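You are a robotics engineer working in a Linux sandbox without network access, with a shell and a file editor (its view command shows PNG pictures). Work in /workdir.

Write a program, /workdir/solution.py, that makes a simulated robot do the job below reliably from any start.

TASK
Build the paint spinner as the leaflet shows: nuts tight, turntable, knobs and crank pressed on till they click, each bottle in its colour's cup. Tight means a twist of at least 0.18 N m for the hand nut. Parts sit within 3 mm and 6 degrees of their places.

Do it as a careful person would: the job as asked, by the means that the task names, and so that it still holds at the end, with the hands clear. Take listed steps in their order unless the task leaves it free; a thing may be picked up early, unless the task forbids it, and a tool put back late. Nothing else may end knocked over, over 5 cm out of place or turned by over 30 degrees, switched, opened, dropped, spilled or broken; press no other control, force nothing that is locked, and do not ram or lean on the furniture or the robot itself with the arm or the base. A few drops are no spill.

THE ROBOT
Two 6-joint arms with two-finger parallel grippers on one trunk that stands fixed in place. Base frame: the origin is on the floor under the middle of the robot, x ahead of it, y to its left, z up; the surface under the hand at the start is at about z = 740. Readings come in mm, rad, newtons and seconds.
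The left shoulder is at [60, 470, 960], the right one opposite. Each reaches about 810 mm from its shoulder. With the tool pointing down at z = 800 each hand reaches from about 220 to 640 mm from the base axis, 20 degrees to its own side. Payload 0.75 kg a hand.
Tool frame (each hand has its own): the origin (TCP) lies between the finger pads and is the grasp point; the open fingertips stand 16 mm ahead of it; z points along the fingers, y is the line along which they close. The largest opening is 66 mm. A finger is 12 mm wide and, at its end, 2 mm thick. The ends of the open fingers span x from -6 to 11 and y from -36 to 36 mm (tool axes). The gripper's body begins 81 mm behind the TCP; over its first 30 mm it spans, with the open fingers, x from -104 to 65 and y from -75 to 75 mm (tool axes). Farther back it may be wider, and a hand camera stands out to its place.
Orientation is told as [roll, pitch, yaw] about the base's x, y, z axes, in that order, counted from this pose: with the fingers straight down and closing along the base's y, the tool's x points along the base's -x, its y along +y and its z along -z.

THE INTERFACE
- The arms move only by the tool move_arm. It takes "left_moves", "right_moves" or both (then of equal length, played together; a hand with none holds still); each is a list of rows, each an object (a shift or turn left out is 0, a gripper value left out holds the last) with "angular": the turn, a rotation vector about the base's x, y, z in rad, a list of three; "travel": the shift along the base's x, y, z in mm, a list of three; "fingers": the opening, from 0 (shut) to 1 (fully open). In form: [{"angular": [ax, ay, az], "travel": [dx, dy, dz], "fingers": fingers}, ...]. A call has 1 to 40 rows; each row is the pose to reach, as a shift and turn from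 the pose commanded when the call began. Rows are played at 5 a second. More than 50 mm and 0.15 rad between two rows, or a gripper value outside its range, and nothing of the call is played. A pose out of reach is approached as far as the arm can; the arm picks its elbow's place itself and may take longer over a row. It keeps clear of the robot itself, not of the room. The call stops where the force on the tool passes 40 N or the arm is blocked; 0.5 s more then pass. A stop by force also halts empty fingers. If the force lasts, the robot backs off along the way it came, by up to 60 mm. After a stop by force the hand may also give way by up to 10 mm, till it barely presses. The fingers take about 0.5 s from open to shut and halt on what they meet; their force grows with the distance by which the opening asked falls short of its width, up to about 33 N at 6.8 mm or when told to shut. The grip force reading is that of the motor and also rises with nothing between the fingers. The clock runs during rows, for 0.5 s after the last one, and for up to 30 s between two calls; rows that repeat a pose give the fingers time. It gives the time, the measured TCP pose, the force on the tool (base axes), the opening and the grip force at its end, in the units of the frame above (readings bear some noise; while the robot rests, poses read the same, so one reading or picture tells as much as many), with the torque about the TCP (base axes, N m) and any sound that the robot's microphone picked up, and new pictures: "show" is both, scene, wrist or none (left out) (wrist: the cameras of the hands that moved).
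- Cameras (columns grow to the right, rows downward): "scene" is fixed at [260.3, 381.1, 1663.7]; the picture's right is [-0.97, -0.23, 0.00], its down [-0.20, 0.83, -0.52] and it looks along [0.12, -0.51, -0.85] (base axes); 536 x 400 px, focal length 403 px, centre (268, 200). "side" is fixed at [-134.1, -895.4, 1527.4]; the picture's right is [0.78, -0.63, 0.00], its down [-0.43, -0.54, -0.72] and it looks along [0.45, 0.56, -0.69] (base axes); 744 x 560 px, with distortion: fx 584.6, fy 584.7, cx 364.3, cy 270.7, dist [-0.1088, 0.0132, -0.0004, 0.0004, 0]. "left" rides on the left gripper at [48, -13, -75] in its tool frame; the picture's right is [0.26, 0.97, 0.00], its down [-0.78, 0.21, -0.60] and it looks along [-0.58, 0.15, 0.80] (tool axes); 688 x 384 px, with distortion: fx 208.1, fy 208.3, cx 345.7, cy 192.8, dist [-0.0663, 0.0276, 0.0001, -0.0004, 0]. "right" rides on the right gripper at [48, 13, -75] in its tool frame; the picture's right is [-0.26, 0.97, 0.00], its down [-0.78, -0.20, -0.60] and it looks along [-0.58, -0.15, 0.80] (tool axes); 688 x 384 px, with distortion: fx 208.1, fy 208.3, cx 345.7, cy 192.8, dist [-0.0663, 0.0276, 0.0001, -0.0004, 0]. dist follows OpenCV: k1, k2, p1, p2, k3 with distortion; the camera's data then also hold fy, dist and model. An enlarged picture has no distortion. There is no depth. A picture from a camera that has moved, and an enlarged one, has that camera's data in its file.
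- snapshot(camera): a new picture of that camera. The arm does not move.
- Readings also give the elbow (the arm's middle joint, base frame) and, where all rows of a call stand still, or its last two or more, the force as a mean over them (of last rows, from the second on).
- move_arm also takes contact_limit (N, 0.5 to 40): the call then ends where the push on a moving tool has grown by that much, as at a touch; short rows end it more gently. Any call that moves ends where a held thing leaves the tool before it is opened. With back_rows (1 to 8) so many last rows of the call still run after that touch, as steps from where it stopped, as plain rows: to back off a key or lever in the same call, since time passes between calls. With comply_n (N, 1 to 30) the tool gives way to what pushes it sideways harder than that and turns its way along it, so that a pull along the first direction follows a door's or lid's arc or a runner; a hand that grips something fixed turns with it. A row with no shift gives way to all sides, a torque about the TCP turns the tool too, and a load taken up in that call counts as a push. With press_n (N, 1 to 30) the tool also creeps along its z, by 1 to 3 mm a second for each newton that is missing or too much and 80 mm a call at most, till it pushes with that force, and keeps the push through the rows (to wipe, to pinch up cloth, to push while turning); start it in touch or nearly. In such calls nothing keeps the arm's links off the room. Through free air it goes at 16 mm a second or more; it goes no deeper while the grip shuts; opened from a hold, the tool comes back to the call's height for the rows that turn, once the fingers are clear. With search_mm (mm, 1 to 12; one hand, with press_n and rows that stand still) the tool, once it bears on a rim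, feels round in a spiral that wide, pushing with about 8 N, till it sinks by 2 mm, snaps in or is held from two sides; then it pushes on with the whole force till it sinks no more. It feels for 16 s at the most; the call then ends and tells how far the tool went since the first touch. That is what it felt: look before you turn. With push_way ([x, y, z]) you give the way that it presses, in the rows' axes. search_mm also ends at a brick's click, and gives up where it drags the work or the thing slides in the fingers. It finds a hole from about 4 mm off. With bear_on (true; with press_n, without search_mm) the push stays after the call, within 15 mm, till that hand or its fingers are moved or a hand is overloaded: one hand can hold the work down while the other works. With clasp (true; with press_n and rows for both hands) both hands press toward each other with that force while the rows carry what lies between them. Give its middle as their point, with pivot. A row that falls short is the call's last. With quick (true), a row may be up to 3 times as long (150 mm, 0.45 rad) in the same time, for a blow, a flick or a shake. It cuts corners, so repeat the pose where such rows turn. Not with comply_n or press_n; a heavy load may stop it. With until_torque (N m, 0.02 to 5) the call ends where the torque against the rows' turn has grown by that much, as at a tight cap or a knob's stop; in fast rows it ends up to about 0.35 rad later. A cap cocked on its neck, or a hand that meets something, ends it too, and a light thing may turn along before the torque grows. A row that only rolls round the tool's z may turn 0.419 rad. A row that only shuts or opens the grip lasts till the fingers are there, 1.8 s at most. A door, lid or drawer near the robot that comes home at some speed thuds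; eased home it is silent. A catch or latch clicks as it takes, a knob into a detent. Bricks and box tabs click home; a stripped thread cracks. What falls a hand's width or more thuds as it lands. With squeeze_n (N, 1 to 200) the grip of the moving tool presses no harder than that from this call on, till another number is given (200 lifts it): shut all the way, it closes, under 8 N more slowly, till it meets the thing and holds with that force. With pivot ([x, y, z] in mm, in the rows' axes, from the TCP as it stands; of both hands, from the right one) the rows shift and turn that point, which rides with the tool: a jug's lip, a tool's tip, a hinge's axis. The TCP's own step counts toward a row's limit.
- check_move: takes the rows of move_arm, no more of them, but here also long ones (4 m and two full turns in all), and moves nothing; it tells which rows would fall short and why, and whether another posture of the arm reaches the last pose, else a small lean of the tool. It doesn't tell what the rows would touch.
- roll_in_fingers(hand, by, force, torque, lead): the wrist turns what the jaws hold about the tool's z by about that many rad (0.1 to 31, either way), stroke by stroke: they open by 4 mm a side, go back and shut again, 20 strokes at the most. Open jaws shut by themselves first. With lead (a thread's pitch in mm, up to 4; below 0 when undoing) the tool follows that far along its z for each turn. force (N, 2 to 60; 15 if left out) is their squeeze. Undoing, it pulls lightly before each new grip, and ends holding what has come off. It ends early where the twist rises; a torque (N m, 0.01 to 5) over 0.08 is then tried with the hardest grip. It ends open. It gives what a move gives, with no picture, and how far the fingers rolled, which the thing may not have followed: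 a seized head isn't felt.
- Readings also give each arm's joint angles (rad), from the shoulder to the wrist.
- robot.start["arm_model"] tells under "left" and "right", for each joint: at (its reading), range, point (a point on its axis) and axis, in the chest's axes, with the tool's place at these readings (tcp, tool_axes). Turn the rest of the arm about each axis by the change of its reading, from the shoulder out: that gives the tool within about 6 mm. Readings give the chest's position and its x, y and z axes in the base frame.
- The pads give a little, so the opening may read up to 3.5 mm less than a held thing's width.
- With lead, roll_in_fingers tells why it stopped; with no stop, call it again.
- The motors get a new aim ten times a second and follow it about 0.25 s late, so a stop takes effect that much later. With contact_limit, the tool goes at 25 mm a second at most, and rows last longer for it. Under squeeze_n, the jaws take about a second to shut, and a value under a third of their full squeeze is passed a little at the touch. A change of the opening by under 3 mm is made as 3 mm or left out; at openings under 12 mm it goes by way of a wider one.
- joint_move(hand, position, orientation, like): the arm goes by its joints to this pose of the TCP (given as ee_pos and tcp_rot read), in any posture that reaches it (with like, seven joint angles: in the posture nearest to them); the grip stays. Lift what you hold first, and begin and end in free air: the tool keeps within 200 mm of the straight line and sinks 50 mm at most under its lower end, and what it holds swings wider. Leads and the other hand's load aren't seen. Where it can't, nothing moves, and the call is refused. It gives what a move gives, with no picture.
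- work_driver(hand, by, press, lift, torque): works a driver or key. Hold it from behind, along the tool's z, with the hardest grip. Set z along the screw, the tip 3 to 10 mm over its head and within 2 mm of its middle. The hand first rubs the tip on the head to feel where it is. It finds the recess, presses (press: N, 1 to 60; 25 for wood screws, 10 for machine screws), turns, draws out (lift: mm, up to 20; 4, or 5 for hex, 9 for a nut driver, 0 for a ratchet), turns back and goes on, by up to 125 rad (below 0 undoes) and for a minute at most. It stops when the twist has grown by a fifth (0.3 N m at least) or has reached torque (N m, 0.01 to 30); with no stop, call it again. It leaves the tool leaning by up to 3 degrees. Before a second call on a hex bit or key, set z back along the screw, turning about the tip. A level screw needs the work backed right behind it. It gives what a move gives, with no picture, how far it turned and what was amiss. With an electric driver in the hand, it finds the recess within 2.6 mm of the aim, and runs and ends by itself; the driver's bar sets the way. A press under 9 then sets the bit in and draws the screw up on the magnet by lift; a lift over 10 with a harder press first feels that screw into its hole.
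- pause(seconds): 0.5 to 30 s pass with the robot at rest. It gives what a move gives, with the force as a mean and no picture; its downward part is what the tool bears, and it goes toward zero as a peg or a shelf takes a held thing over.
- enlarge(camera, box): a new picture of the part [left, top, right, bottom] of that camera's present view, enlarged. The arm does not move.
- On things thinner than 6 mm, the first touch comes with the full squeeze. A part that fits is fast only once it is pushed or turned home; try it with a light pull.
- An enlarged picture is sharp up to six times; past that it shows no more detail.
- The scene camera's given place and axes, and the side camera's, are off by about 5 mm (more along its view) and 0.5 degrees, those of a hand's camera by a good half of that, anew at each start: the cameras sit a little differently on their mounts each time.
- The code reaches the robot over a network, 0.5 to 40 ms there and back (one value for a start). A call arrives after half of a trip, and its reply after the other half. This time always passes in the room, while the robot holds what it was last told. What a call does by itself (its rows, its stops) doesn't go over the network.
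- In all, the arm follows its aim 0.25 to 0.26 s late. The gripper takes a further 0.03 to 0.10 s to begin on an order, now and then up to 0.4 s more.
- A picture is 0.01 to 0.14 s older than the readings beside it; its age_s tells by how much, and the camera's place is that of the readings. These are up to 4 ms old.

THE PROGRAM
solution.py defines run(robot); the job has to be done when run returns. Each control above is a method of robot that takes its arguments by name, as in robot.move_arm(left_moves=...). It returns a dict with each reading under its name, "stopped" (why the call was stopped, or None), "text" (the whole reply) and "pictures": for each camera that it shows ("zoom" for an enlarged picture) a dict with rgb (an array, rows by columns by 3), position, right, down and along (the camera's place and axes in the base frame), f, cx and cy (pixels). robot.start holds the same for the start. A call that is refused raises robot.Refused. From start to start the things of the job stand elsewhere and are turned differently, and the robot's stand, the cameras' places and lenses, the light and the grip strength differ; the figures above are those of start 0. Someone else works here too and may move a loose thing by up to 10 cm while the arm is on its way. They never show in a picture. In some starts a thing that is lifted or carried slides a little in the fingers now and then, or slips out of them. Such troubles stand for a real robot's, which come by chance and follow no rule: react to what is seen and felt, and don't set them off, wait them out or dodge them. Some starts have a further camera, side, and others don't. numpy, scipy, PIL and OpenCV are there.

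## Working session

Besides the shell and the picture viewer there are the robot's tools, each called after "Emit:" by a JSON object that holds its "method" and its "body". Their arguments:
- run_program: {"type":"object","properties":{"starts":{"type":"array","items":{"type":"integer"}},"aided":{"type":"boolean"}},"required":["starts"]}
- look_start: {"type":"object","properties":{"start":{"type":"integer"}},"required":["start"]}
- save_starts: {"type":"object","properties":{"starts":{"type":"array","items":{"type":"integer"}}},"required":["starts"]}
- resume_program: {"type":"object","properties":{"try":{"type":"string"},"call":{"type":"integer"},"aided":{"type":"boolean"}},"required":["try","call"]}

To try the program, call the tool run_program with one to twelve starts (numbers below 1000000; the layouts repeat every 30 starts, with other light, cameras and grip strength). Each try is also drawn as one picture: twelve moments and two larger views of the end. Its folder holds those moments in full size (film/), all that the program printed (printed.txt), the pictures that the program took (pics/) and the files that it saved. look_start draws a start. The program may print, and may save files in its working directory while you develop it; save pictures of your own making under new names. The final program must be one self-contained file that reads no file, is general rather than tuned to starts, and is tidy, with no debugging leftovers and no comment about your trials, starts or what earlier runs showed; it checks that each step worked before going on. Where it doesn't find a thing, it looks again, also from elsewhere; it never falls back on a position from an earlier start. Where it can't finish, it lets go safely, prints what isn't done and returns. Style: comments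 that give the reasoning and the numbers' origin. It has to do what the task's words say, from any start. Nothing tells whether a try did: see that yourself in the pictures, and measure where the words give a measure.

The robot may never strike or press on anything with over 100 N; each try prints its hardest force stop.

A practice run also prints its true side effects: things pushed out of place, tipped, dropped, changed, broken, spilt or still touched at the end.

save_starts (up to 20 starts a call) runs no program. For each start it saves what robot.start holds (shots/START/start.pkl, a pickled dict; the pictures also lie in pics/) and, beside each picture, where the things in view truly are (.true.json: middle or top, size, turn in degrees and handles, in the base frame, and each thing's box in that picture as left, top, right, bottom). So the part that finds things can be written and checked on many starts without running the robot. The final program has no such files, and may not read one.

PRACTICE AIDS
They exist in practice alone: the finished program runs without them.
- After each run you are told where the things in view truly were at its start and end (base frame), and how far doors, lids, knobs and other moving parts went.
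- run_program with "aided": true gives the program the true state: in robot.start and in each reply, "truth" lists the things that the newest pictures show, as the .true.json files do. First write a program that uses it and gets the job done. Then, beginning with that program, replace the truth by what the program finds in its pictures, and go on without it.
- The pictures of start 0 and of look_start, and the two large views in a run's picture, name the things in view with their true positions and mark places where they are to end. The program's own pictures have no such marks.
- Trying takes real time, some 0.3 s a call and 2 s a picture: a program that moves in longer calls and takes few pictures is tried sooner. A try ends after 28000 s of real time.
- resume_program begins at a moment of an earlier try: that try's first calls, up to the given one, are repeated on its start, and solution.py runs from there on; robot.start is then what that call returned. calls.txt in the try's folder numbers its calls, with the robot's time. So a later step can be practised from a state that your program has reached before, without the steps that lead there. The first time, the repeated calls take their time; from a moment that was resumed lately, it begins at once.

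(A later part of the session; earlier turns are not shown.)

```bash
cd /workdir && cat src/d_see.py src/e_cal.py src/f_start.py
```

```text
# ---------------------------------------------------------------------------------------------
# Pictures, and fitting a shape's pose to them.
# ---------------------------------------------------------------------------------------------

def sample(image, uv):
    """The image's values at any array of pixel positions."""
    flat = uv.reshape(len(uv), -1, 2).astype(np.float32)
    values = cv2.remap(image, flat[..., 0], flat[..., 1], cv2.INTER_LINEAR, borderMode=cv2.BORDER_REPLICATE)
    return values.reshape(uv.shape[:-1] + image.shape[2:])


def camera_pose(picture):
    axes = np.array([picture["right"], picture["down"], picture["along"]]).T
    return pose(Rotation.from_matrix(axes).as_matrix(), picture["position"])


GRAIN_FLOOR = 0.12      # of the slope of the root of the pixel values: well above the cameras' noise


class View:
    """An enlarged (and so undistorted) picture from a hand's camera."""

    def __init__(self, picture, arm):
        self.arm, self.opening, self.q = arm, arm.width, arm.q
        self.f, self.centre = picture["f"], np.array([picture["cx"], picture["cy"]]) - 0.5
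        self.rgb = cv2.GaussianBlur(picture["rgb"].astype(np.float32), (0, 0), 0.8)
        self.size = np.array(self.rgb.shape[1::-1])
        self.maps = {}
        self.update()

    def update(self):
        """Places the camera by the arm's present calibration, and marks what the fingers hide."""
        self.tool = forward(self.arm.side, self.q + self.arm.offset)
        self.pose = self.tool @ self.arm.mount
        self.eye = self.pose[:3, 3]
        self.hidden = np.zeros(self.rgb.shape[:2], np.uint8)
        doubt = np.r_[np.eye(3), -np.eye(3)] * self.arm.mount_doubt
        for heights in zip(FINGER[:-1, 0], FINGER[1:, 0]):
            for X in finger_points(self.opening, heights):
                uv = self.project(apply(self.tool, (X[:, None] + doubt).reshape(-1, 3)))
                cv2.fillConvexPoly(self.hidden, cv2.convexHull(np.clip(uv, -2e4, 2e4).astype(np.int32)), 1)

    def shrunk(self, factor):
        """The same view with so many times fewer pixels each way."""
        if factor <= 1:
            return self
        if factor not in self.maps:
            small = self.maps[factor] = copy.copy(self)
            small.size, small.maps = self.size // factor, {}
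            small.rgb, small.hidden = (cv2.resize(image[:small.size[1] * factor, :small.size[0] * factor],
                                                  tuple(small.size), interpolation=cv2.INTER_AREA)
                                       for image in (self.rgb, self.hidden))
            small.f, small.centre = self.f / factor, (self.centre + 0.5) / factor - 0.5
        self.maps[factor].pose, self.maps[factor].eye = self.pose, self.eye
        return self.maps[factor]

    def grain(self):
        """The direction of the edges at each pixel, as cosine and sine of twice their normal's
        angle; near zero where there is no edge."""
        if "grain" not in self.maps:
            level = np.sqrt(self.rgb + 10)              # makes edges in the dark count alike
            dx, dy = (cv2.Sobel(level, cv2.CV_32F, *order) / 8 for order in ((1, 0), (0, 1)))
            xx, yy, xy = (dx * dx).sum(2), (dy * dy).sum(2), (dx * dy).sum(2)
            self.maps["grain"] = np.dstack([xx - yy, 2 * xy]) / (xx + yy + GRAIN_FLOOR ** 2)[..., None]
        return self.maps["grain"]

    def project(self, X):
        X = (X - self.eye) @ self.pose[:3, :3]
        return X[..., :2] / np.maximum(X[..., 2:], 1) * self.f + self.centre

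    def rays(self, uv):
        xy = (np.asarray(uv) - self.centre) / self.f
        return unit(np.concatenate([xy, np.ones_like(xy[..., :1])], -1)) @ self.pose[:3, :3].T

    def at_height(self, uv, z):
        rays = self.rays(uv)
        return self.eye + rays * (z - self.eye[2]) / np.minimum(rays[..., 2:], -1e-3)

    def shows(self, uv, margin=2):
        inside = ((uv >= margin) & (uv < self.size - 1 - margin)).all(-1)
        column, row = np.moveaxis(np.clip(uv + 0.5, 0, self.size - 1).astype(int), -1, 0)
        return inside & (self.hidden[row, column] == 0)

    def scale(self, X):
        """Pixels for a millimetre at this place."""
        return self.f / max((X - self.eye) @ self.pose[:3, 2], 30)

    def colour(self, name):
        """How well each pixel fits the named colour, from 0 to 1."""
        if name not in self.maps:
            if "hsv" not in self.maps:
                self.maps["hsv"] = cv2.split(cv2.cvtColor(self.rgb * self.arm.balance, cv2.COLOR_RGB2HSV))
            self.maps[name] = colour_match(name, *self.maps["hsv"]).astype(np.float32)
        return self.maps[name]

    def note_wood(self):
        """Balances the camera's colours by the table's, over all views so far."""
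        rgb = self.rgb[::4, ::4]
        h, s, v = cv2.split(cv2.cvtColor(rgb / 255, cv2.COLOR_RGB2HSV))
        wood = (h > 22) & (h < 60) & (s > 0.25) & (s < 0.65) & (v > 0.3)
        if wood.mean() > 0.05:
            self.arm.woods.append(np.median(rgb[wood], axis=0))
            self.arm.balance = (WOOD / np.median(self.arm.woods, axis=0) / 255).astype(np.float32)

    def colours_at(self, names, uv):
        """The match with each point's own colour; the points run along the first axis."""
        values = np.zeros(uv.shape[:-1], np.float32)
        for name in set(names):
            values[names == name] = sample(self.colour(name), uv[names == name])
        return values


class Edges:
    """The points of a shape's edges that a view shows, with their normals in the picture."""

    def __init__(self, view, shape, M, others=(), spacing=5.0):
        eye = apply(inv(M), view.eye)
        X, along, outward, names = shape.edges(eye, spacing / view.scale(M[:3, 3]))
        uv = view.project(apply(M, X))
        keep = view.shows(uv)
        self.share = keep.mean()                # of the edges, those in the picture and past the fingers
        far = np.linalg.norm(X - eye, axis=1)
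        keep[keep] = shape.hit(eye, unit(X[keep] - eye)) > far[keep] - 0.6
        for other, N in others:
            keep[keep] = other.hit(apply(inv(N), view.eye), view.rays(uv[keep]) @ N[:3, :3]) > far[keep] - 1.5
        self.X, self.uv, self.names = apply(M, X[keep]), uv[keep], names[keep]
        self.normal = unit(view.project(self.X + along[keep] @ M[:3, :3].T * 0.1) - self.uv)[:, ::-1] * (1, -1)
        out = view.project(self.X + outward[keep] @ M[:3, :3].T * 0.1) - self.uv
        self.normal *= np.where((out * self.normal).sum(1) < 0, -1, 1)[:, None]
        beside = view.rays(self.uv + 1.5 * self.normal) @ M[:3, :3]
        self.outline = outward[keep].any(1) & (self.names != "steel") & (shape.hit(eye, beside, self.names) == np.inf)

    def across(self, steps):
        return self.uv[:, None] + self.normal[:, None] * np.asarray(steps)[None, :, None]

    def along_grain(self, view, uv):
        """From 1 where the picture has an edge of each point's direction to -1 across it."""
        x, y = self.normal.T
        return np.einsum("n...k,nk->n...", sample(view.grain(), uv), np.c_[x * x - y * y, 2 * x * y])

    def by_colour(self, view, reach):
        """How far out along each normal the shape's colour ends, and how clearly."""
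        steps = np.arange(-reach - 3, reach + 4)
        uv = self.across(steps)
        total = np.cumsum(view.colours_at(self.names, uv), axis=1)
        drop = (2 * total[:, 3:-3] - total[:, :-6] - total[:, 6:]) / 3 * view.shows(uv[:, 3:-3], 0)
        best = (drop * np.exp(-(steps[3:-3] / reach) ** 2)).argmax(1)
        return steps[best + 3] + 0.5, ramp(drop[np.arange(len(best)), best], 0.15, 0.6) * self.outline

    def by_gradient(self, view, reach):
        """How far along each normal the nearest clear edge lies, to a fraction of a pixel."""
        steps = np.arange(-reach - 1, reach + 1.1, 0.5)
        values = sample(view.rgb, self.across(steps))
        slope = np.linalg.norm(values[:, 2:] - values[:, :-2], axis=2)
        slope /= np.sqrt((values[:, 1:-1].mean(2) + 15) / 120)      # an edge in the dark is fainter
        a, b, c = slope[:, :-2], slope[:, 1:-1], slope[:, 2:]
        merit = ((b >= c) & (b > a)) * np.minimum(b, 25) * np.exp(-1.4 * (steps[2:-2] / reach) ** 2)
        best = np.arange(len(b)), merit.argmax(1)
        a, b, c = a[best], b[best], c[best]
        found = steps[best[1] + 2] + 0.25 * (a - c) / np.minimum(a - 2 * b + c, -1e-6) * (merit[best] > 0)
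        return found, ramp(b, 2, 10) * (merit[best] > 0)

    def slopes(self, view, origin):
        """Pixels along the normals for each rad about the origin and each mm."""
        X = (self.X - view.eye) @ view.pose[:3, :3]
        G = np.c_[self.normal, -(self.normal * X[:, :2]).sum(1) / X[:, 2]] * view.f / X[:, 2:] @ view.pose[:3, :3].T
        return np.c_[np.cross(self.X - origin, G), G]


def moved(M, d):
    """M turned about its own origin and shifted, both in the base's axes."""
    return pose(rot(d[:3]) @ M[:3, :3], M[:3, 3] + d[3:])


def difference(M, N):
    return np.r_[rotvec(M[:3, :3] @ N[:3, :3].T), M[:3, 3] - N[:3, 3]]


def belief(turn, place, axes=np.eye(3), pivot=(0, 0, 0)):
    """The information in a guess with these standard deviations about and along the axes, which
    pass through a pivot at that offset from the shape's origin."""
    A = adjoint(pose(None, -np.array(pivot))).T @ np.kron(np.eye(2), axes)
    return A @ np.diag(1 / np.r_[np.broadcast_to(turn, 3), np.broadcast_to(place, 3)] ** 2.0) @ A.T


COARSE, FINE = (24, 12, 6), (4, 3, 2)       # reaches of the search in pixels, round by round


def fit(views, shape, M, prior, rounds=COARSE + FINE, others=(), guess=None):
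    """The pose that lays the shape's edges on the pictures', and the information in it.
    Long reaches go by colour, which has few false edges; short ones by the sharper gradient."""
    guess, information = M if guess is None else guess, np.zeros((6, 6))
    for reach in rounds:
        rows = []
        for view in views:
            edges = Edges(view, shape, M, others)
            if len(edges.X) >= 8:
                found, weight = (edges.by_colour if reach > 4 else edges.by_gradient)(view, reach)
                # The shapes are good to 0.15 mm, and neighbouring points err alike: count 40 at most.
                noise = np.hypot(0.22 * reach, 0.15 * view.scale(M[:3, 3]))
                rows.append(np.c_[edges.slopes(view, M[:3, 3]), found,
                                  weight / max(weight.sum() / 40, 1) / noise ** 2])
        if not rows:
            break
        rows = np.concatenate(rows)
        J, found, weight = rows[:, :6], rows[:, 6], rows[:, 7]
        d, pull = np.zeros(6), prior @ difference(M, guess)
        for width in reach * np.array([1, 0.6, 0.4, 0.4]):
            w = weight / (1 + ((found - J @ d) / width) ** 2) ** 2
            information = J.T @ (J * w[:, None])
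            d = np.linalg.solve(information + prior, J.T @ (w * found) - pull)
        M = moved(M, d)
    return M, information


def agreement(view, shape, M, others=()):
    """The shares of the edges that the picture bears out, of the outline at which the colour
    ends, and of the shape that is in view."""
    edges = Edges(view, shape, M, others)
    if edges.outline.sum() < 6:
        return 0.0, 0.0, 0.0
    slack = np.clip(0.45 * view.scale(M[:3, 3]), 0.9, 2.5)
    found, weight = edges.by_gradient(view, 3)
    inner, outer = view.colours_at(edges.names, edges.across([-1.2 - slack, 1.2 + slack]))[edges.outline].T
    borne_out = (abs(found) < slack) * (weight > 0) * ramp(edges.along_grain(view, edges.uv), 0, 0.5)
    return np.mean(borne_out), np.mean(inner - outer), edges.share


def swing_into_place(view, shape, M, angle):
    """Tries turns of the camera up to this angle, and moves the shape to where its colours fit best."""
    edges = Edges(view, shape, M, spacing=9)
    if edges.outline.sum() < 6:
        return M
    gap = max(0.12 * angle * view.f, 2)
    rays, names = view.rays(edges.across([-gap, gap]))[edges.outline], edges.names[edges.outline]
    x, y, z = np.meshgrid(*(np.linspace(-angle, angle, n) for n in (15, 15, 5)))
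    sight = swing(view.pose[:3, 2], unit(M[:3, 3] - view.eye)) @ view.pose[:3, :3]
    turns = Rotation.from_rotvec(np.c_[x.ravel(), y.ravel(), z.ravel()] @ sight.T).as_matrix()
    uv = view.project(view.eye + 100 * np.einsum("tij,nkj->ntki", turns, rays))
    match = view.colours_at(names, uv)
    best = turns[((match[..., 0] - match[..., 1]) * view.shows(uv).all(-1)).sum(0).argmax()]
    return pose(best, view.eye - best @ view.eye) @ M


def slide_into_place(view, shape, M, reach):
    """Slides the shape across the picture by up to reach mm, at its own height, to where its
    edges and colours fit best. Returns how well they do, and the pose."""
    middle = apply(M, shape.middle)
    edges = Edges(view, shape, M, spacing=max(3, shape.size * view.scale(middle) / 25))
    if edges.outline.sum() < 8:
        return 0, M
    count = min(int(reach * view.scale(middle) / 1.5) + 1, 20)
    steps = np.stack(np.meshgrid(*[np.arange(-count, count + 1) * 1.5] * 2), -1).reshape(-1, 2)
    uv = edges.uv[:, None] + steps
    shown, outline = view.shows(uv), edges.outline
    inner, outer = (view.colours_at(edges.names[outline], uv[outline] + k * edges.normal[outline, None]) for k in (-2, 2))
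    merit = ((edges.along_grain(view, uv) * shown).mean(0) + 0.5 * ((inner - outer) * shown[outline]).mean(0))
    target = view.at_height(view.project(middle) + steps[merit.argmax()], middle[2])
    return merit.max() * min(edges.share + 0.4, 1), moved(M, np.r_[0, 0, 0, target - middle])


# ---------------------------------------------------------------------------------------------
# Calibration. The hands lie some degrees off their readings because each joint's zero is off.
# Sightings of the base from many postures give these zeros and the cameras' places on the hands.
# ---------------------------------------------------------------------------------------------

JOINT_SCATTER = 0.0009      # rad: what a joint's reading errs by, beyond its zero


def calibrate(arms, sightings, base):
    """Sets the arms' offsets and mounts and returns the base's pose, by least squares. A sighting
    is a view, the base's pose in that camera and that pose's covariance in the camera's axes."""
    sigma = np.r_[np.tile([0.05] * 6 + [0.006] * 3 + [3.0] * 3, len(arms)), 10, 1e3, 1e3]
    misfits = []
    for _ in range(6):
        state = np.r_[np.concatenate([np.r_[a.offset, to_twist(inv(a.told_mount) @ a.mount)] for a in arms]), 0, 0, 0]
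        H, g, misfits = np.diag(sigma ** -2.0), -state / sigma ** 2, []
        for view, seen, covariance in sightings:
            arm, k = view.arm, 12 * arms.index(view.arm)
            tool = forward(arm.side, view.q + arm.offset)
            camera = tool @ arm.mount
            M, R = camera @ seen, camera[:3, :3]
            joints = adjoint(pose(None, tool[:3, 3] - M[:3, 3])) @ jacobian(arm.side, view.q + arm.offset)
            J = np.zeros((6, len(sigma)))
            J[:, k:k + 6], J[:, k + 6:k + 12] = joints, adjoint(pose(R, camera[:3, 3] - M[:3, 3]))
            J[2:5, -3:] = -np.eye(3)
            axes, miss = np.kron(np.eye(2), R), difference(M, base)
            W = np.linalg.inv(axes @ covariance @ axes.T + joints @ joints.T * JOINT_SCATTER ** 2)
            misfits.append(miss @ W @ miss)
            W /= 1 + misfits[-1] / 30                   # a false sighting counts for little
            H += J.T @ W @ J
            g -= J.T @ W @ miss
        d = np.linalg.solve(H, g)
        for k, arm in zip((0, 12), arms):
            arm.offset = arm.offset + d[k:k + 6]
            arm.mount = arm.mount @ from_twist(d[k + 6:k + 12])
        base = moved(base, np.r_[0, 0, d[-3:], 0])
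    return base, np.array(misfits), np.sqrt(np.diag(np.linalg.inv(H)))


def sight_base(view, base):
    """A sighting of the base from its expected pose, which may be 7 degrees off; or None."""
    loose = belief(0.1, 25)
    for M in (base, swing_into_place(view, BASE, base, 0.13)):
        M, information = fit([view], BASE, M, loose)
        edges, colours, share = agreement(view, BASE, M)
        if edges > 0.5 and colours > 0.4 and share > 0.4:
            axes = np.kron(np.eye(2), view.pose[:3, :3])
            return view, inv(view.pose) @ M, axes.T @ np.linalg.inv(information + loose / 100) @ axes
    return None


def spot_base(view):
    """A sighting of the base from its plate's colour alone, or None."""
    found = []
    mask = cv2.morphologyEx((view.colour("plate") > 0.5).astype(np.uint8), cv2.MORPH_OPEN, np.ones((5, 5)))
    for outline in cv2.findContours(mask & (1 - view.hidden), cv2.RETR_EXTERNAL, cv2.CHAIN_APPROX_NONE)[0]:
        middle, sides, angle = cv2.minAreaRect(view.at_height(outline[:, 0], PLATE)[:, :2].astype(np.float32))
        if 220 < max(sides) < 420 and 120 < min(sides) < 240:
            for half_turn in (0, 180):
                yaw = np.radians(angle + half_turn + 90 * (sides[0] < sides[1]))
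                found.append(sight_base(view, pose(rz(yaw), (*middle, PLATE))))
    found = [sighting for sighting in found if sighting]
    return max(found, key=lambda s: sum(agreement(view, BASE, view.pose @ s[1])[:2]), default=None)


def looking_from(arm, wrist, X, roll):
    """Joint angles with the wrist at that place and the camera on X."""
    R = swing(-UPWARD, unit(X - wrist)) @ hand_axes(heading(X - SHOULDER[arm.side]) + roll)
    for _ in range(4):
        R = swing(R @ CLEAR_SIGHT, unit(X - wrist - R @ (arm.mount[:3, 3] + (0, 0, HAND)))) @ R
    return arm.joints_for(pose(R, wrist + R[:, 2] * HAND))


def within_range(q):
    return ((q > JOINT_LOW) & (q < JOINT_HIGH)).all(-1)


# Where the wrist goes for the calibration, well above all things on the table: its distance from
# the shoulder, its bearing from the base's (toward the robot's middle), its height and the hand's roll.
CALIBRATION_POSES = [(330, 0, 1130, 0), (450, 0.25, 1170, -0.7), (230, 0.1, 1120, -1.6), (380, -0.1, 1260, -2.4),
                     (300, -0.6, 1130, -0.6), (470, 0, 1220, 0), (430, -0.25, 1150, 0.9), (250, -0.45, 1200, 1.9),
                     (420, 0, 1290, 2.5), (280, 0.4, 1230, 0.6)]
PARKED = {"right": np.array([-0.5, -0.5, 1.9, 0, 1.6, 0]), "left": np.array([0.5, -0.5, 1.9, 0, 1.6, 0])}


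class Failure(Exception):
    """A step that can't be done."""


def find_base(arm, views):
    """Looks over the table from high up till the base shows."""
    for bearing, reach in ((0.5, 480), (0.9, 560), (0.1, 480), (0.5, 680), (0.5, 330), (1.2, 560), (-0.3, 480)):
        way = rz(bearing)[:, 0]
        X = np.r_[(SHOULDER[arm.side] + way * reach)[:2], PLATE]
        arm.swing_to(looking_from(arm, SHOULDER[arm.side] + way * 0.6 * reach + (0, 0, 340), X, 0), WIDE_OPEN)
        view = arm.look(X, 520)
        view.note_wood()
        views.append(view)
        sighting = spot_base(view)
        if sighting:
            M = view.pose @ sighting[1]
            return pose(rz(heading(M[:3, 0])), (*M[:2, 3], PLATE))
    raise Failure("the base wasn't found")


def calibrate_arms(arms, views):
    """Finds the base, calibrates both arms on it and returns its pose."""
    right, left = arms
    left.swing_to(PARKED["left"], WIDE_OPEN)
    base, sightings = find_base(right, views), []
    for arm, inward in ((right, 1), (left, -1)):
        count = len(sightings)
        bearing = heading(base[:3, 3] - SHOULDER[arm.side])
        for reach, aside, height, roll in CALIBRATION_POSES:
            wrist = np.r_[(SHOULDER[arm.side] + rz(bearing + inward * aside)[:, 0] * reach)[:2], height]
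            q = looking_from(arm, wrist, base[:3, 3], roll)
            if within_range(q):
                arm.swing_to(q)
                view = arm.look(base[:3, 3], 300)
                view.note_wood()
                views.append(view)
                sighting = sight_base(view, base)
                if sighting:
                    sightings.append(sighting)
                    base = calibrate(arms, sightings, base)[0]
        if len(sightings) < count + 4:
            raise Failure(f"the {arm.side} hand's camera couldn't be calibrated")
        arm.mount_doubt = 1.2
        arm.swing_to(PARKED[arm.side])
    for view in views:
        view.update()
    return base
```

```bash
cd /workdir && cat src/h_room.py src/g_find.py src/i_plan.py
```

```text
# ---------------------------------------------------------------------------------------------
# A map of the table, and of how much room there is above it.
# ---------------------------------------------------------------------------------------------

CELL, MAP_CORNER, MAP_SIZE = 2.0, np.array([40.0, -1100]), (460, 850)
CHART_HEIGHT = 752.0        # every loose part has some of its colour at about this height
PEG_TOP = 758.0             # the wooden pegs on the mats
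UNSEEN = 1000.0             # nothing on the table is higher than the leaflet, at 985
PLATFORM, PLATFORM_X, ARM_FOOT = 840.0, 260.0, 100.0    # nearer than that x there is only the robot's own stand
LEVELS = np.r_[740:752:1, 752:790:2, 790:860:4, 860:1020:15].astype(float)


class Part:
    """A part whose pose rides with its carrier: a hand, the base or nothing."""

    def __init__(self, kind, M):
        self.kind, self.shape, self.carrier, self.local = kind, SHAPES[kind], None, M

    @property
    def M(self):
        return self.local if self.carrier is None else self.carrier.M @ self.local

    def put(self, M, carrier):
        self.carrier, self.local = carrier, M if carrier is None else inv(carrier.M) @ M

    @property
    def middle(self):
        return apply(self.M, self.shape.middle)

    @property
    def points(self):
        return apply(self.M, self.shape.points)


def cells(X):
    return tuple(np.clip((X[..., k] - MAP_CORNER[k]) / CELL + 0.5, 0, MAP_SIZE[k] - 1).astype(int) for k in (0, 1))


def distance_to(mask):
    return np.minimum(cv2.distanceTransform((~mask).astype(np.uint8), cv2.DIST_L2, 5), 1e4) * CELL


def patch_areas(mask):
    """For each cell, the area of the patch that it belongs to."""
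    _, labels, stats, _ = cv2.connectedComponentsWithStats(mask.astype(np.uint8))
    return stats[labels, cv2.CC_STAT_AREA] * CELL ** 2 * mask


def footprint(X):
    """The cells under the convex hull of these points."""
    hull = cv2.convexHull(np.stack(cells(X)[::-1], -1).astype(np.int32))
    return cv2.fillConvexPoly(np.zeros(MAP_SIZE, np.uint8), hull, 1) > 0


def map_to_picture(view, z):
    lens = np.array([[view.f, 0, view.centre[0]], [0, view.f, view.centre[1]], [0, 0, 1]])
    return lens @ view.pose[:3, :3].T @ np.c_[(0, CELL, 0), (CELL, 0, 0), np.r_[MAP_CORNER, z] - view.eye]


def laid_flat(view, image, z):
    """A view's image on the map's grid, as if all that it shows lay at this height."""
    return cv2.warpPerspective((image * (1 - view.hidden)).astype(np.float32), map_to_picture(view, z),
                               MAP_SIZE[::-1], flags=cv2.INTER_LINEAR | cv2.WARP_INVERSE_MAP)


def colour_chart(views, colours):
    """For each colour, the share of the views that show it at each cell. Tall things that only
    look like parts, such as the leaflet's drawings, fall on other cells in each view."""
    seen, chart = 0, dict.fromkeys(colours, 0)
    for view in views:
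        seen = seen + laid_flat(view, 1, CHART_HEIGHT)
        for colour in colours:
            chart[colour] = chart[colour] + laid_flat(view, view.colour(colour), CHART_HEIGHT)
        view.maps.clear()
    return {colour: total / np.maximum(seen, 2.5) for colour, total in chart.items()}


def height_map(views, chart, parts):
    """The heights of all but the parts. Nothing stands in the way of a ray that ends on bare
    table, on a mat or on a known part; two views have to agree on that."""
    steps = np.array([CHART_HEIGHT, 765, 780, 800, 825, 855, 900, 950])
    passes = np.zeros((len(steps),) + MAP_SIZE, np.float32)
    mats = patch_areas(chart["mat"] > 0.5) > 5000               # the leaflet has small patches of their grey
    near_mats = (distance_to(mats) < 25).astype(np.float32)
    for view in views:
        mat = view.colour("mat") * cv2.warpPerspective(near_mats, map_to_picture(view, MAT), tuple(view.size))
        bare = (view.colour("wood") + mat > 0.4).astype(np.uint8)
        for part in parts:
            outline = cv2.convexHull(np.clip(view.project(part.points[::3]), -2e4, 2e4).astype(np.int32))
            cv2.polylines(cv2.fillConvexPoly(bare, outline, 1), [outline], True, 1, 7)
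        specks = np.ones((int(9 * view.f / (view.eye[2] - TABLE)) | 1,) * 2)        # paint, print and borders
        bare = cv2.morphologyEx(cv2.morphologyEx(bare, cv2.MORPH_OPEN, np.ones((3, 3))), cv2.MORPH_CLOSE, specks)
        passes += np.maximum.accumulate([laid_flat(view, bare, z) for z in steps])
        view.maps.clear()
    heights = np.r_[steps, UNSEEN][(passes < 1.5).sum(0)].astype(np.float32)
    wood = patch_areas(chart["wood"] > 0.3)
    pegs = (wood > 0) & (wood < 1200) & ~np.any([footprint(part.points) for part in parts], axis=0)
    low = np.where(distance_to(mats) < distance_to(wood >= 1200) + CELL, np.where(pegs, PEG_TOP, MAT), TABLE)
    heights = np.where(heights > CHART_HEIGHT, heights, low).astype(np.float32)
    near = int((PLATFORM_X - MAP_CORNER[0]) / CELL)
    heights[:near] = np.minimum(heights[:near], PLATFORM)
    for shoulder in SHOULDER.values():
        cv2.circle(heights, [int(k) for k in cells(shoulder)[::-1]], int(ARM_FOOT / CELL), UNSEEN, -1)
    return heights


def with_margin(X, margin):
    return np.c_[X, np.broadcast_to(margin, len(X))]


@cache
def hand_points(opening):
    """Points on the hand, each with the margin that it needs: rows of x, y, z, margin."""
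    fingers = np.concatenate(finger_points(opening, np.r_[16:-20:-3, -20:-71:-8]))
    body = [with_margin(box_points(low, high, spacing), spacing / 2)
            for (low, high), spacing in zip(HAND_BOXES, (14, 9, 18, 14, 18, 20))]
    return np.concatenate([with_margin(fingers, 1 + 0.05 * (TIP - fingers[:, 2]))] + body)


class Room:
    """Tells how far points are, sideways, from whatever is higher than they."""

    def __init__(self, heights, parts):
        self.heights = heights.copy()
        for part in parts:
            X = part.points
            np.maximum.at(self.heights, cells(X), X[:, 2])
        self.field = np.zeros((len(LEVELS) + 1,) + MAP_SIZE, np.uint8)      # in quarters of a mm
        for k, level in enumerate(LEVELS):
            self.field[k + 1] = np.minimum(4 * distance_to(self.heights > level), 255)

    def clearance(self, poses, points):
        """The least room round the points, beyond their margins, at each of the poses."""
        X = points[:, :3] @ np.swapaxes(poses[:, :3, :3], 1, 2) + poses[:, None, :3, 3]
        level = np.searchsorted(LEVELS, X[..., 2] - points[:, 3] + 1)     # the fingertips may just touch the table
        return (self.field[(level, *cells(X))] / 4 - CELL / 2 - points[:, 3]).min(1)


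# ---------------------------------------------------------------------------------------------
# Finding the parts.
# ---------------------------------------------------------------------------------------------

def resting_belief(tilt, height=3.0):
    """What is known of a part on the table before it is seen: nearly level, and about how high."""
    return belief((tilt, tilt, 0.5), (15, 15, height))


def merit_of(views, shape, M, others=(), in_view=0.6):
    """How well the views bear a part's pose out: about 0.8 where it is right, under 0.5 elsewhere,
    and less where a smaller share of it than in_view is in the pictures."""
    edges, colours, shares = np.array([agreement(view, shape, M, others) for view in views]).T
    weight = 0.25 if shape.colour in ("black", "white") else 0.5     # these differ little from the mats
    return ((1 - weight) * edges + weight * np.minimum(1.3 * colours, 1)) @ shares / max(shares.sum(), in_view)


def best_phase(views, shape, M, others=()):
    """A gear's pose, turned about its axis to where its teeth are."""
    turns = [M @ pose(rz(2 * np.pi * k / 8 / shape.tooth_count)) for k in range(-4, 4)]
    return max(turns, key=lambda N: sum(agreement(view, shape, N, others)[0] for view in views))


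def sharpen(views, shape, M, prior, others=()):
    """Fits a part that is within a few mm of its pose, first in pictures in which it is small."""
    guess = M
    for pixels_a_mm in (0.8, 1.6, 3.5, 9):
        small = [view.shrunk(int(round(view.scale(M[:3, 3]) / pixels_a_mm))) for view in views]
        if shape.tooth_count and pixels_a_mm == 1.6:
            M = best_phase(small, shape, M, others)
            guess = guess @ pose(rz(heading((inv(guess) @ M)[:3, 0])))
        M = fit(small, shape, M, prior, (3, 3), others, guess)[0]
    return M


def recognise(view, kind, place, reach, floor=MAT - 2):
    """The best pose for this kind of part within reach of a place, and its merit."""
    shape, tried = SHAPES[kind], []
    small = view.shrunk(int(round(view.scale(place) / np.clip(40 / shape.size, 0.6, 1.5))))
    for rest in RESTS[kind]:
        if rest in (0, 180) and kind not in NOT_ROUND:
            yaws = np.arange(4) * np.pi / 2 / shape.tooth_count if shape.tooth_count else [0]
        else:
            yaws = np.radians(np.arange(0, 360, 5 if kind == "bridge" else 45 if rest == 35 else 15))
        for yaw in yaws:
            M = resting(kind, rest, yaw, np.r_[place[:2], floor])
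            middle = apply(M, shape.middle)
            M = moved(M, np.r_[0, 0, 0, view.at_height(view.project(place), middle[2]) - middle])
            tried.append(slide_into_place(small, shape, M, reach))
    best = [sharpen([view], shape, M, resting_belief(0.12)) for _, M in sorted(tried, key=lambda t: -t[0])[:3]]
    return max(((merit_of([view], shape, M), M) for M in best), key=lambda t: t[0])


def views_of(views, X, size, count):
    """Those of the views that show a place best: all round it, large and from above."""
    ring = X + size / 2 * np.array([rz(a)[:, 0] for a in np.arange(8) * np.pi / 4] + [0 * UPWARD])
    worth = [view.shows(view.project(ring)).mean() ** 3 * view.scale(X) * unit(view.eye - X)[2] for view in views]
    return [views[k] for k in np.argsort(worth)[::-1][:count] if worth[k] > 0.3 * max(worth)]


def blobs(share, kind):
    """The middles of the patches on a colour's chart that have about the size of this kind."""
    size, width = SHAPES[kind].size, np.ptp(SHAPES[kind].points[:, 1])
    mask = cv2.morphologyEx((share > 0.4).astype(np.uint8), cv2.MORPH_OPEN, np.ones((int(width / 6 / CELL) + 1,) * 2))
    found = []
    for outline in cv2.findContours(mask, cv2.RETR_EXTERNAL, cv2.CHAIN_APPROX_NONE)[0]:
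        (column, row), sides, _ = cv2.minAreaRect(outline)
        short, long = (np.sort(sides) + 1) * CELL
        if short > 0.4 * width and long < 1.3 * size + 20 and (size < 90 or long > size / 2):
            middle = np.r_[MAP_CORNER + np.array([row, column]) * CELL, CHART_HEIGHT]
            found.append((cv2.contourArea(outline) * CELL ** 2 / size ** 2, middle))
    return [middle for _, middle in sorted(found, key=lambda f: -f[0])[:12]]


def find_parts(views, chart, kinds, known):
    """Recognises parts of these kinds, the largest first, apart from the known things' points."""
    found = []
    on_table = cv2.blur((chart["wood"] + chart["mat"]).astype(np.float32), (121, 121)) > 0.15
    for kind in sorted(set(kinds), key=lambda kind: (-np.ptp(SHAPES[kind].points[:, :2], axis=0).prod(), kind)):
        taken = distance_to(np.any([footprint(X) for X in known + [part.points for part in found]], axis=0)) < 3
        shape, tried = SHAPES[kind], []
        for place in blobs(chart[shape.colour] * (on_table & ~taken), kind):
            best = views_of(views, place, shape.size + 10, 3)
            for first in best[:2]:
                M = recognise(first, kind, place, 8 + shape.size / 5)[1]
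                merits = [merit_of([view], shape, sharpen([view], shape, M, belief(0.03, 2))) for view in best]
                tried.append((np.mean(merits) - 0.1 / len(merits), M))
            for view in best:
                view.maps.clear()
        fresh = []
        for merit, M in sorted(tried, key=lambda t: -t[0]):
            part = Part(kind, M)
            if merit > 0.45 and all(np.linalg.norm(part.middle - other.middle) > 15 for other in fresh):
                fresh.append(part)
        found += fresh[:kinds.count(kind)]
    return found


# ---------------------------------------------------------------------------------------------
# Planning: how to hold a part so that the hand can reach, and has room, both where the part is
# and where it goes. A part that is too far away or lies badly is set down on the way.
# ---------------------------------------------------------------------------------------------

class Grip(NamedTuple):
    width: float            # between the pads
    heights: tuple          # where on the part the pads may sit
    floor: float            # how low on it the fingertips may go while it stands
    squeeze: float          # N
    leans: int = 90         # how far the hand may lean from the part's axis, in degrees
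    radius: float = 0.0     # for a wall: how far from the axis it is,
    slope: float = 0.0      # and how far it leans outward, in degrees
    slack: float = 6.0      # the gap at each pad while the hand is open


GRIPS = {
    "crank gear": Grip(18.6, (38,), 12, 25, 60), "double gear": Grip(19.7, (27.5,), 22.2, 30, 60),
    "spindle": Grip(15.9, (42,), 23.5, 25, 120), "spacer": Grip(18, (24, 17), 2, 20, 130),
    "bridge": Grip(46.2, (2.9,), -5, 33, 40, slack=4.5), "nut": Grip(25.2, (10.5,), 2, 25, 60),
    "turntable": Grip(16.8, (12.5,), 4.5, 30, 60), "knob": Grip(26, (12.5,), 3.5, 30, 100),
    "crank": Grip(21.1, (9.5,), 1.5, 30, 60), "grip": Grip(15.7, (16,), 2, 30, 130, slack=5),
    "guard": Grip(3.2, (34,), -99, 33, 40, 71.9, 9.5), "dish": Grip(0.6, (10.5,), -99, 7, 30, 50.8, 45, 4.2),
    **{colour + " bottle": Grip(23.8, (34,), 2, 10, 130) for colour in CUPS},
}
SPINS = np.array([pose(rz(a)) for a in np.radians(np.arange(0, 360, 15))])
LIFT = 60.0         # a hand has to be able to rise this far from where it works
DETOUR = 2.5        # the cost of setting a part down on the way: that of a lean of 55 degrees


def opening_for(kind):
    return GRIPS[kind].width + 2 * GRIPS[kind].slack


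@cache
def holds(kind):
    """The tool's poses in the part's frame, and how much worse each is than a straight, deep hold.
    The hand leans about the line along which it closes, so that both pads lie flat on the part."""
    grip, found = GRIPS[kind], []
    depths = (12,) if kind == "dish" else (3,) if grip.radius else (3, 10, 12.5, 14.3)
    turns = (0, 180) if grip.radius or kind in NOT_ROUND else (0,)
    # Each site: how far along the part, how high, the floor there, the hand's turn, and a cost.
    sites = [(0, height, grip.floor, turn, 0.1 * k) for k, height in enumerate(grip.heights) for turn in turns]
    if kind == "bridge":            # anywhere between the collar and the crank's hole
        sites += [(along, *site[1:4], (along / 50) ** 2) for along in (30, -20, 50) for site in sites]
    if kind == "crank":             # above its arm, the hub can be held from any side
        sites += [(0, 13, 9.3, turn, 1) for turn in range(30, 360, 30)]
    # Leaning the other way by over 20 degrees, the camera would be too low to see over a wall.
    leans = np.radians(range(-grip.leans, (20 if grip.radius else grip.leans) + 1, 10))
    for (along, height, floor, turn, cost), lean in product(sites, leans):
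        least = TIP - (height - floor - 7 * abs(np.sin(lean))) / np.cos(lean) if abs(lean) < 1.3 else 0
        for depth in {max(least, depth) for depth in depths}:
            if depth < TIP - 1.4:
                R = rx(-np.radians(grip.slope)) @ rz(np.radians(turn)) @ ry(-lean) @ DOWN
                found.append((pose(R, (along, grip.radius, height)) @ shift(-1, 0, -depth),
                              cost + min((lean / 0.6) ** 2, 2 + abs(lean)) + 0.3 * (depth / 12.5) ** 6))
    return np.array([G for G, _ in found]), np.array([cost for _, cost in found])


def alike(kind, M):
    """The poses in which a part looks the same as in M; the first has its y level."""
    if kind in NOT_ROUND:
        return M[None]
    return M @ pose(rz(np.arctan2(-M[2, 1], -M[2, 0]))) @ SPINS


def raised(M, height):
    return shift(z=height) @ M


def effort(arm, room, poses, opening, lift=LIFT):
    """How awkward each of an array of tool poses is: infinite if out of reach or in something."""
    flat = poses.reshape(-1, 4, 4)
    q = arm.joints_for(flat)
    good = within_range(q) & within_range(arm.joints_for(raised(flat, lift)))
    clear = np.where(good, 0.0, -1.0)
    for points in (hand_points(opening)[::17], hand_points(opening)):       # a few points rule most poses out
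        for some in np.array_split(np.flatnonzero(clear >= 0), good.sum() // 500 + 1):
            clear[some] = room.clearance(flat[some], points)
    cost = (0.4 * ramp(q[:, 2], 0.8, 0.46) + 0.12 * q[:, 3] ** 2 + ramp(q[:, 4], 0.6, 0.2) + 0.3 * ramp(q[:, 4], 1.9, 2.1)
            + 0.03 * q[:, 5] ** 2 + 0.5 * ramp(abs(q[:, 5]), 2.5, 2.9) + 1.5 * ramp(clear, 5, 0) ** 2 + 0.3 * ramp(clear, 12, 4))
    return np.where(clear >= 0, cost, np.inf).reshape(poses.shape[:-2])


def with_spare(cost, steps):
    """The costs for a hand that also has to be able to turn so many of SPINS' steps each way."""
    return np.max([np.roll(cost, k, -1) for k in range(-steps, steps + 1)], axis=0)


def free_spots(room, usable, kind, shoulders, count):
    """Flat, bare places for a part, with room round them and near these shoulders."""
    radius = SHAPES[kind].size / 2 * (0.9 if GRIPS[kind].radius else 1) + 5
    X = MAP_CORNER + np.stack(np.indices(MAP_SIZE), -1) * CELL
    heights = np.where((room.heights == PEG_TOP) & (kind == "guard"), MAT, room.heights)    # it may stand on a peg
    flat = np.maximum(*(distance_to((heights != floor) | ~usable) for floor in (TABLE, MAT)))
    worth = np.minimum(distance_to(room.heights > PEG_TOP) - radius, 70) + np.minimum(distance_to(room.heights > MAT), radius + 15)
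    for shoulder in shoulders:
        worth -= 0.5 * np.maximum(abs(np.linalg.norm(X - shoulder[:2], axis=-1) - 460) - 90, 0)
    worth[flat < radius] = -np.inf
    spots = []
    while len(spots) < count and worth.max() > -np.inf:
        cell = np.unravel_index(worth.argmax(), MAP_SIZE)
        spots.append(np.r_[X[cell], heights[cell]])
        worth[np.linalg.norm(X - X[cell], axis=-1) < 50] = -np.inf
    return spots


def stops_for(part, M, room, usable):
    """Poses in which a part can be set down on its way."""
    kind, stops = part.kind, []
    if kind == "bridge" and tilt_of(M) < 0.12:                      # back on its rails, turned end for end
        stops.append(M @ pose(rz(np.pi)))
    for shoulders, count in [(SHOULDER.values(), 3)] + [([shoulder], 2) for shoulder in SHOULDER.values()]:
        for k, spot in enumerate(free_spots(room, usable, kind, shoulders, count)):
            stops += [resting(kind, 0, yaw, spot) for yaw in np.radians(range(0, 360, 30 if kind in NOT_ROUND else 360))]
            if tilt_of(M) > 1 and 90 in RESTS[kind] and k == 0:
                stops += [resting(kind, 90, yaw, spot) for yaw in np.radians(range(0, 360, 45))]
    return stops


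class Move(NamedTuple):
    cost: float             # of the whole way to the seat
    arm: Arm
    hold: np.ndarray        # the tool in the frame of the part as it lies
    stop: np.ndarray        # where the part is set down; None for its seat


def plan(arms, part, room, usable, seat_cost, avoid=(), level=False):
    """The first move of the cheapest way for a part to its seat. seat_cost(arm, holds) tells what
    each hold costs there; avoid lists tool poses that failed; level asks for a stop on the way."""
    kind, opening = part.kind, opening_for(part.kind)
    G, own = holds(kind)
    X = part.points
    lowest = X[X[:, 2] < X[:, 2].min() + 1]
    floor = np.median(np.minimum(room.heights[cells(lowest)], MAT))     # surer than the part's height in a picture
    M = raised(part.M, max(floor - X[:, 2].min(), 0) + (kind == "bridge") * 1.5)
    tools = alike(kind, M)[None] @ G[:, None]
    worry = sum(3 * ramp(np.linalg.norm(tools[..., :3, :3] - N[:3, :3], axis=(-2, -1)), 1.0, 0.3) for N in avoid)
    here = np.array([effort(arm, room, tools, opening) + worry for arm in arms])
    leave = here.min(2) + own                                           # for each arm and hold
    arrive = np.array([seat_cost(arm, G) for arm in arms])
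    options = [(leave + arrive + 2 * DETOUR * level, None)]
    if options[0][0].min() > DETOUR + 1:
        stops = stops_for(part, M, room, usable)
        there = np.array([[effort(arm, room, alike(kind, N)[None] @ G[:, None], opening).min(1) for arm in arms]
                          for N in stops]).reshape(len(stops), len(arms), len(G))
        onward = (there + own + arrive).min((1, 2))                     # from each stop to the seat
        second = np.array([(there + own + cost).min((1, 2)) + DETOUR + rest for cost, rest in zip(there, onward)])
        options += [(leave + cost + DETOUR + rest, N)
                    for N, cost, rest in zip(stops, there, np.minimum(onward, second.min(0, initial=np.inf)))]
    cost, stop = min(options, key=lambda option: option[0].min())
    if cost.min() == np.inf:
        raise Failure(f"no hand can bring the {kind} to its place")
    k, hold = np.unravel_index(cost.argmin(), cost.shape)
    return Move(cost.min(), arms[k], inv(M) @ tools[hold, here[k, hold].argmin()], stop)


# ---------------------------------------------------------------------------------------------
# The leaflet's steps.
# ---------------------------------------------------------------------------------------------

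class Step(NamedTuple):
    kind: str
    host: str               # the part that it goes on
    seat: tuple             # its foot's place on the host
    entry: float            # how far above the seat it first has to fit
    spare: int = 0          # how many of SPINS' steps the hand has to be able to turn there, each way


SPACER_TOP, BRIDGE_TOP = 33.9, 39.7
STEPS = [
    Step("crank gear", "base", (CRANK_X, PIN_Y, 0), PIN_TOP),
    Step("double gear", "base", (DOUBLE_X, PIN_Y, 0), PIN_TOP, 1),
    Step("spindle", "base", (SPINDLE_X, PIN_Y, 0), PIN_TOP, 1),
    *(Step("spacer", "base", (x, PIN_Y, 0), POST_TOP) for x in (-POST_X, POST_X)),
    Step("bridge", "base", (0, PIN_Y, SPACER_TOP), POST_TOP - SPACER_TOP),
    *(Step("nut", "base", (x, PIN_Y, BRIDGE_TOP), POST_TOP - BRIDGE_TOP, 1) for x in (-POST_X, POST_X)),
    Step("guard", "bridge", (SPINDLE_X, 0, 5.8), 6.2),
    Step("turntable", "spindle", (0, 0, 53.5), 10.3),
    Step("dish", "turntable", (0, 0, 3), 17.7),
    Step("knob", "turntable", (0, 0, 3.6), 17.1),
    Step("crank", "crank gear", (0, 0, 51.2), 8.8),
    Step("grip", "crank", (THROW, 0, 8.3), 12.7),
    *(Step(colour + " bottle", "base", (*CUPS[colour], 0), CUP_TOP) for colour in CUPS),
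]
# The finger under the dish's rim can't go down into the guard: the dish is let go on the hub, this
# far above its seat and with the held side (its +y) tipped up.
DISH_RELEASE = shift(z=10) @ pose(rx(np.radians(12)))


def seats_for(step, host, base):
    """The poses in which the hand may leave a part on its host, and a cost for each."""
    seat = pose(base[:3, :3], apply(host, step.seat))
    if step.kind == "bridge":
        return seat[None], np.zeros(1)
    if step.kind == "crank":        # it turns freely, but the leaflet shows it pointing along the base
        return seat @ SPINS, 1 - SPINS[:, 0, 0]
    return seat @ SPINS @ (DISH_RELEASE if step.kind == "dish" else np.eye(4)), np.zeros(len(SPINS))


def seat_costs(arm, room, step, seats, G):
    """For each hold and each of the seat's poses."""
    poses, extra = seats
    return with_spare(effort(arm, room, poses[None] @ G[:, None], opening_for(step.kind)), step.spare) + extra
```

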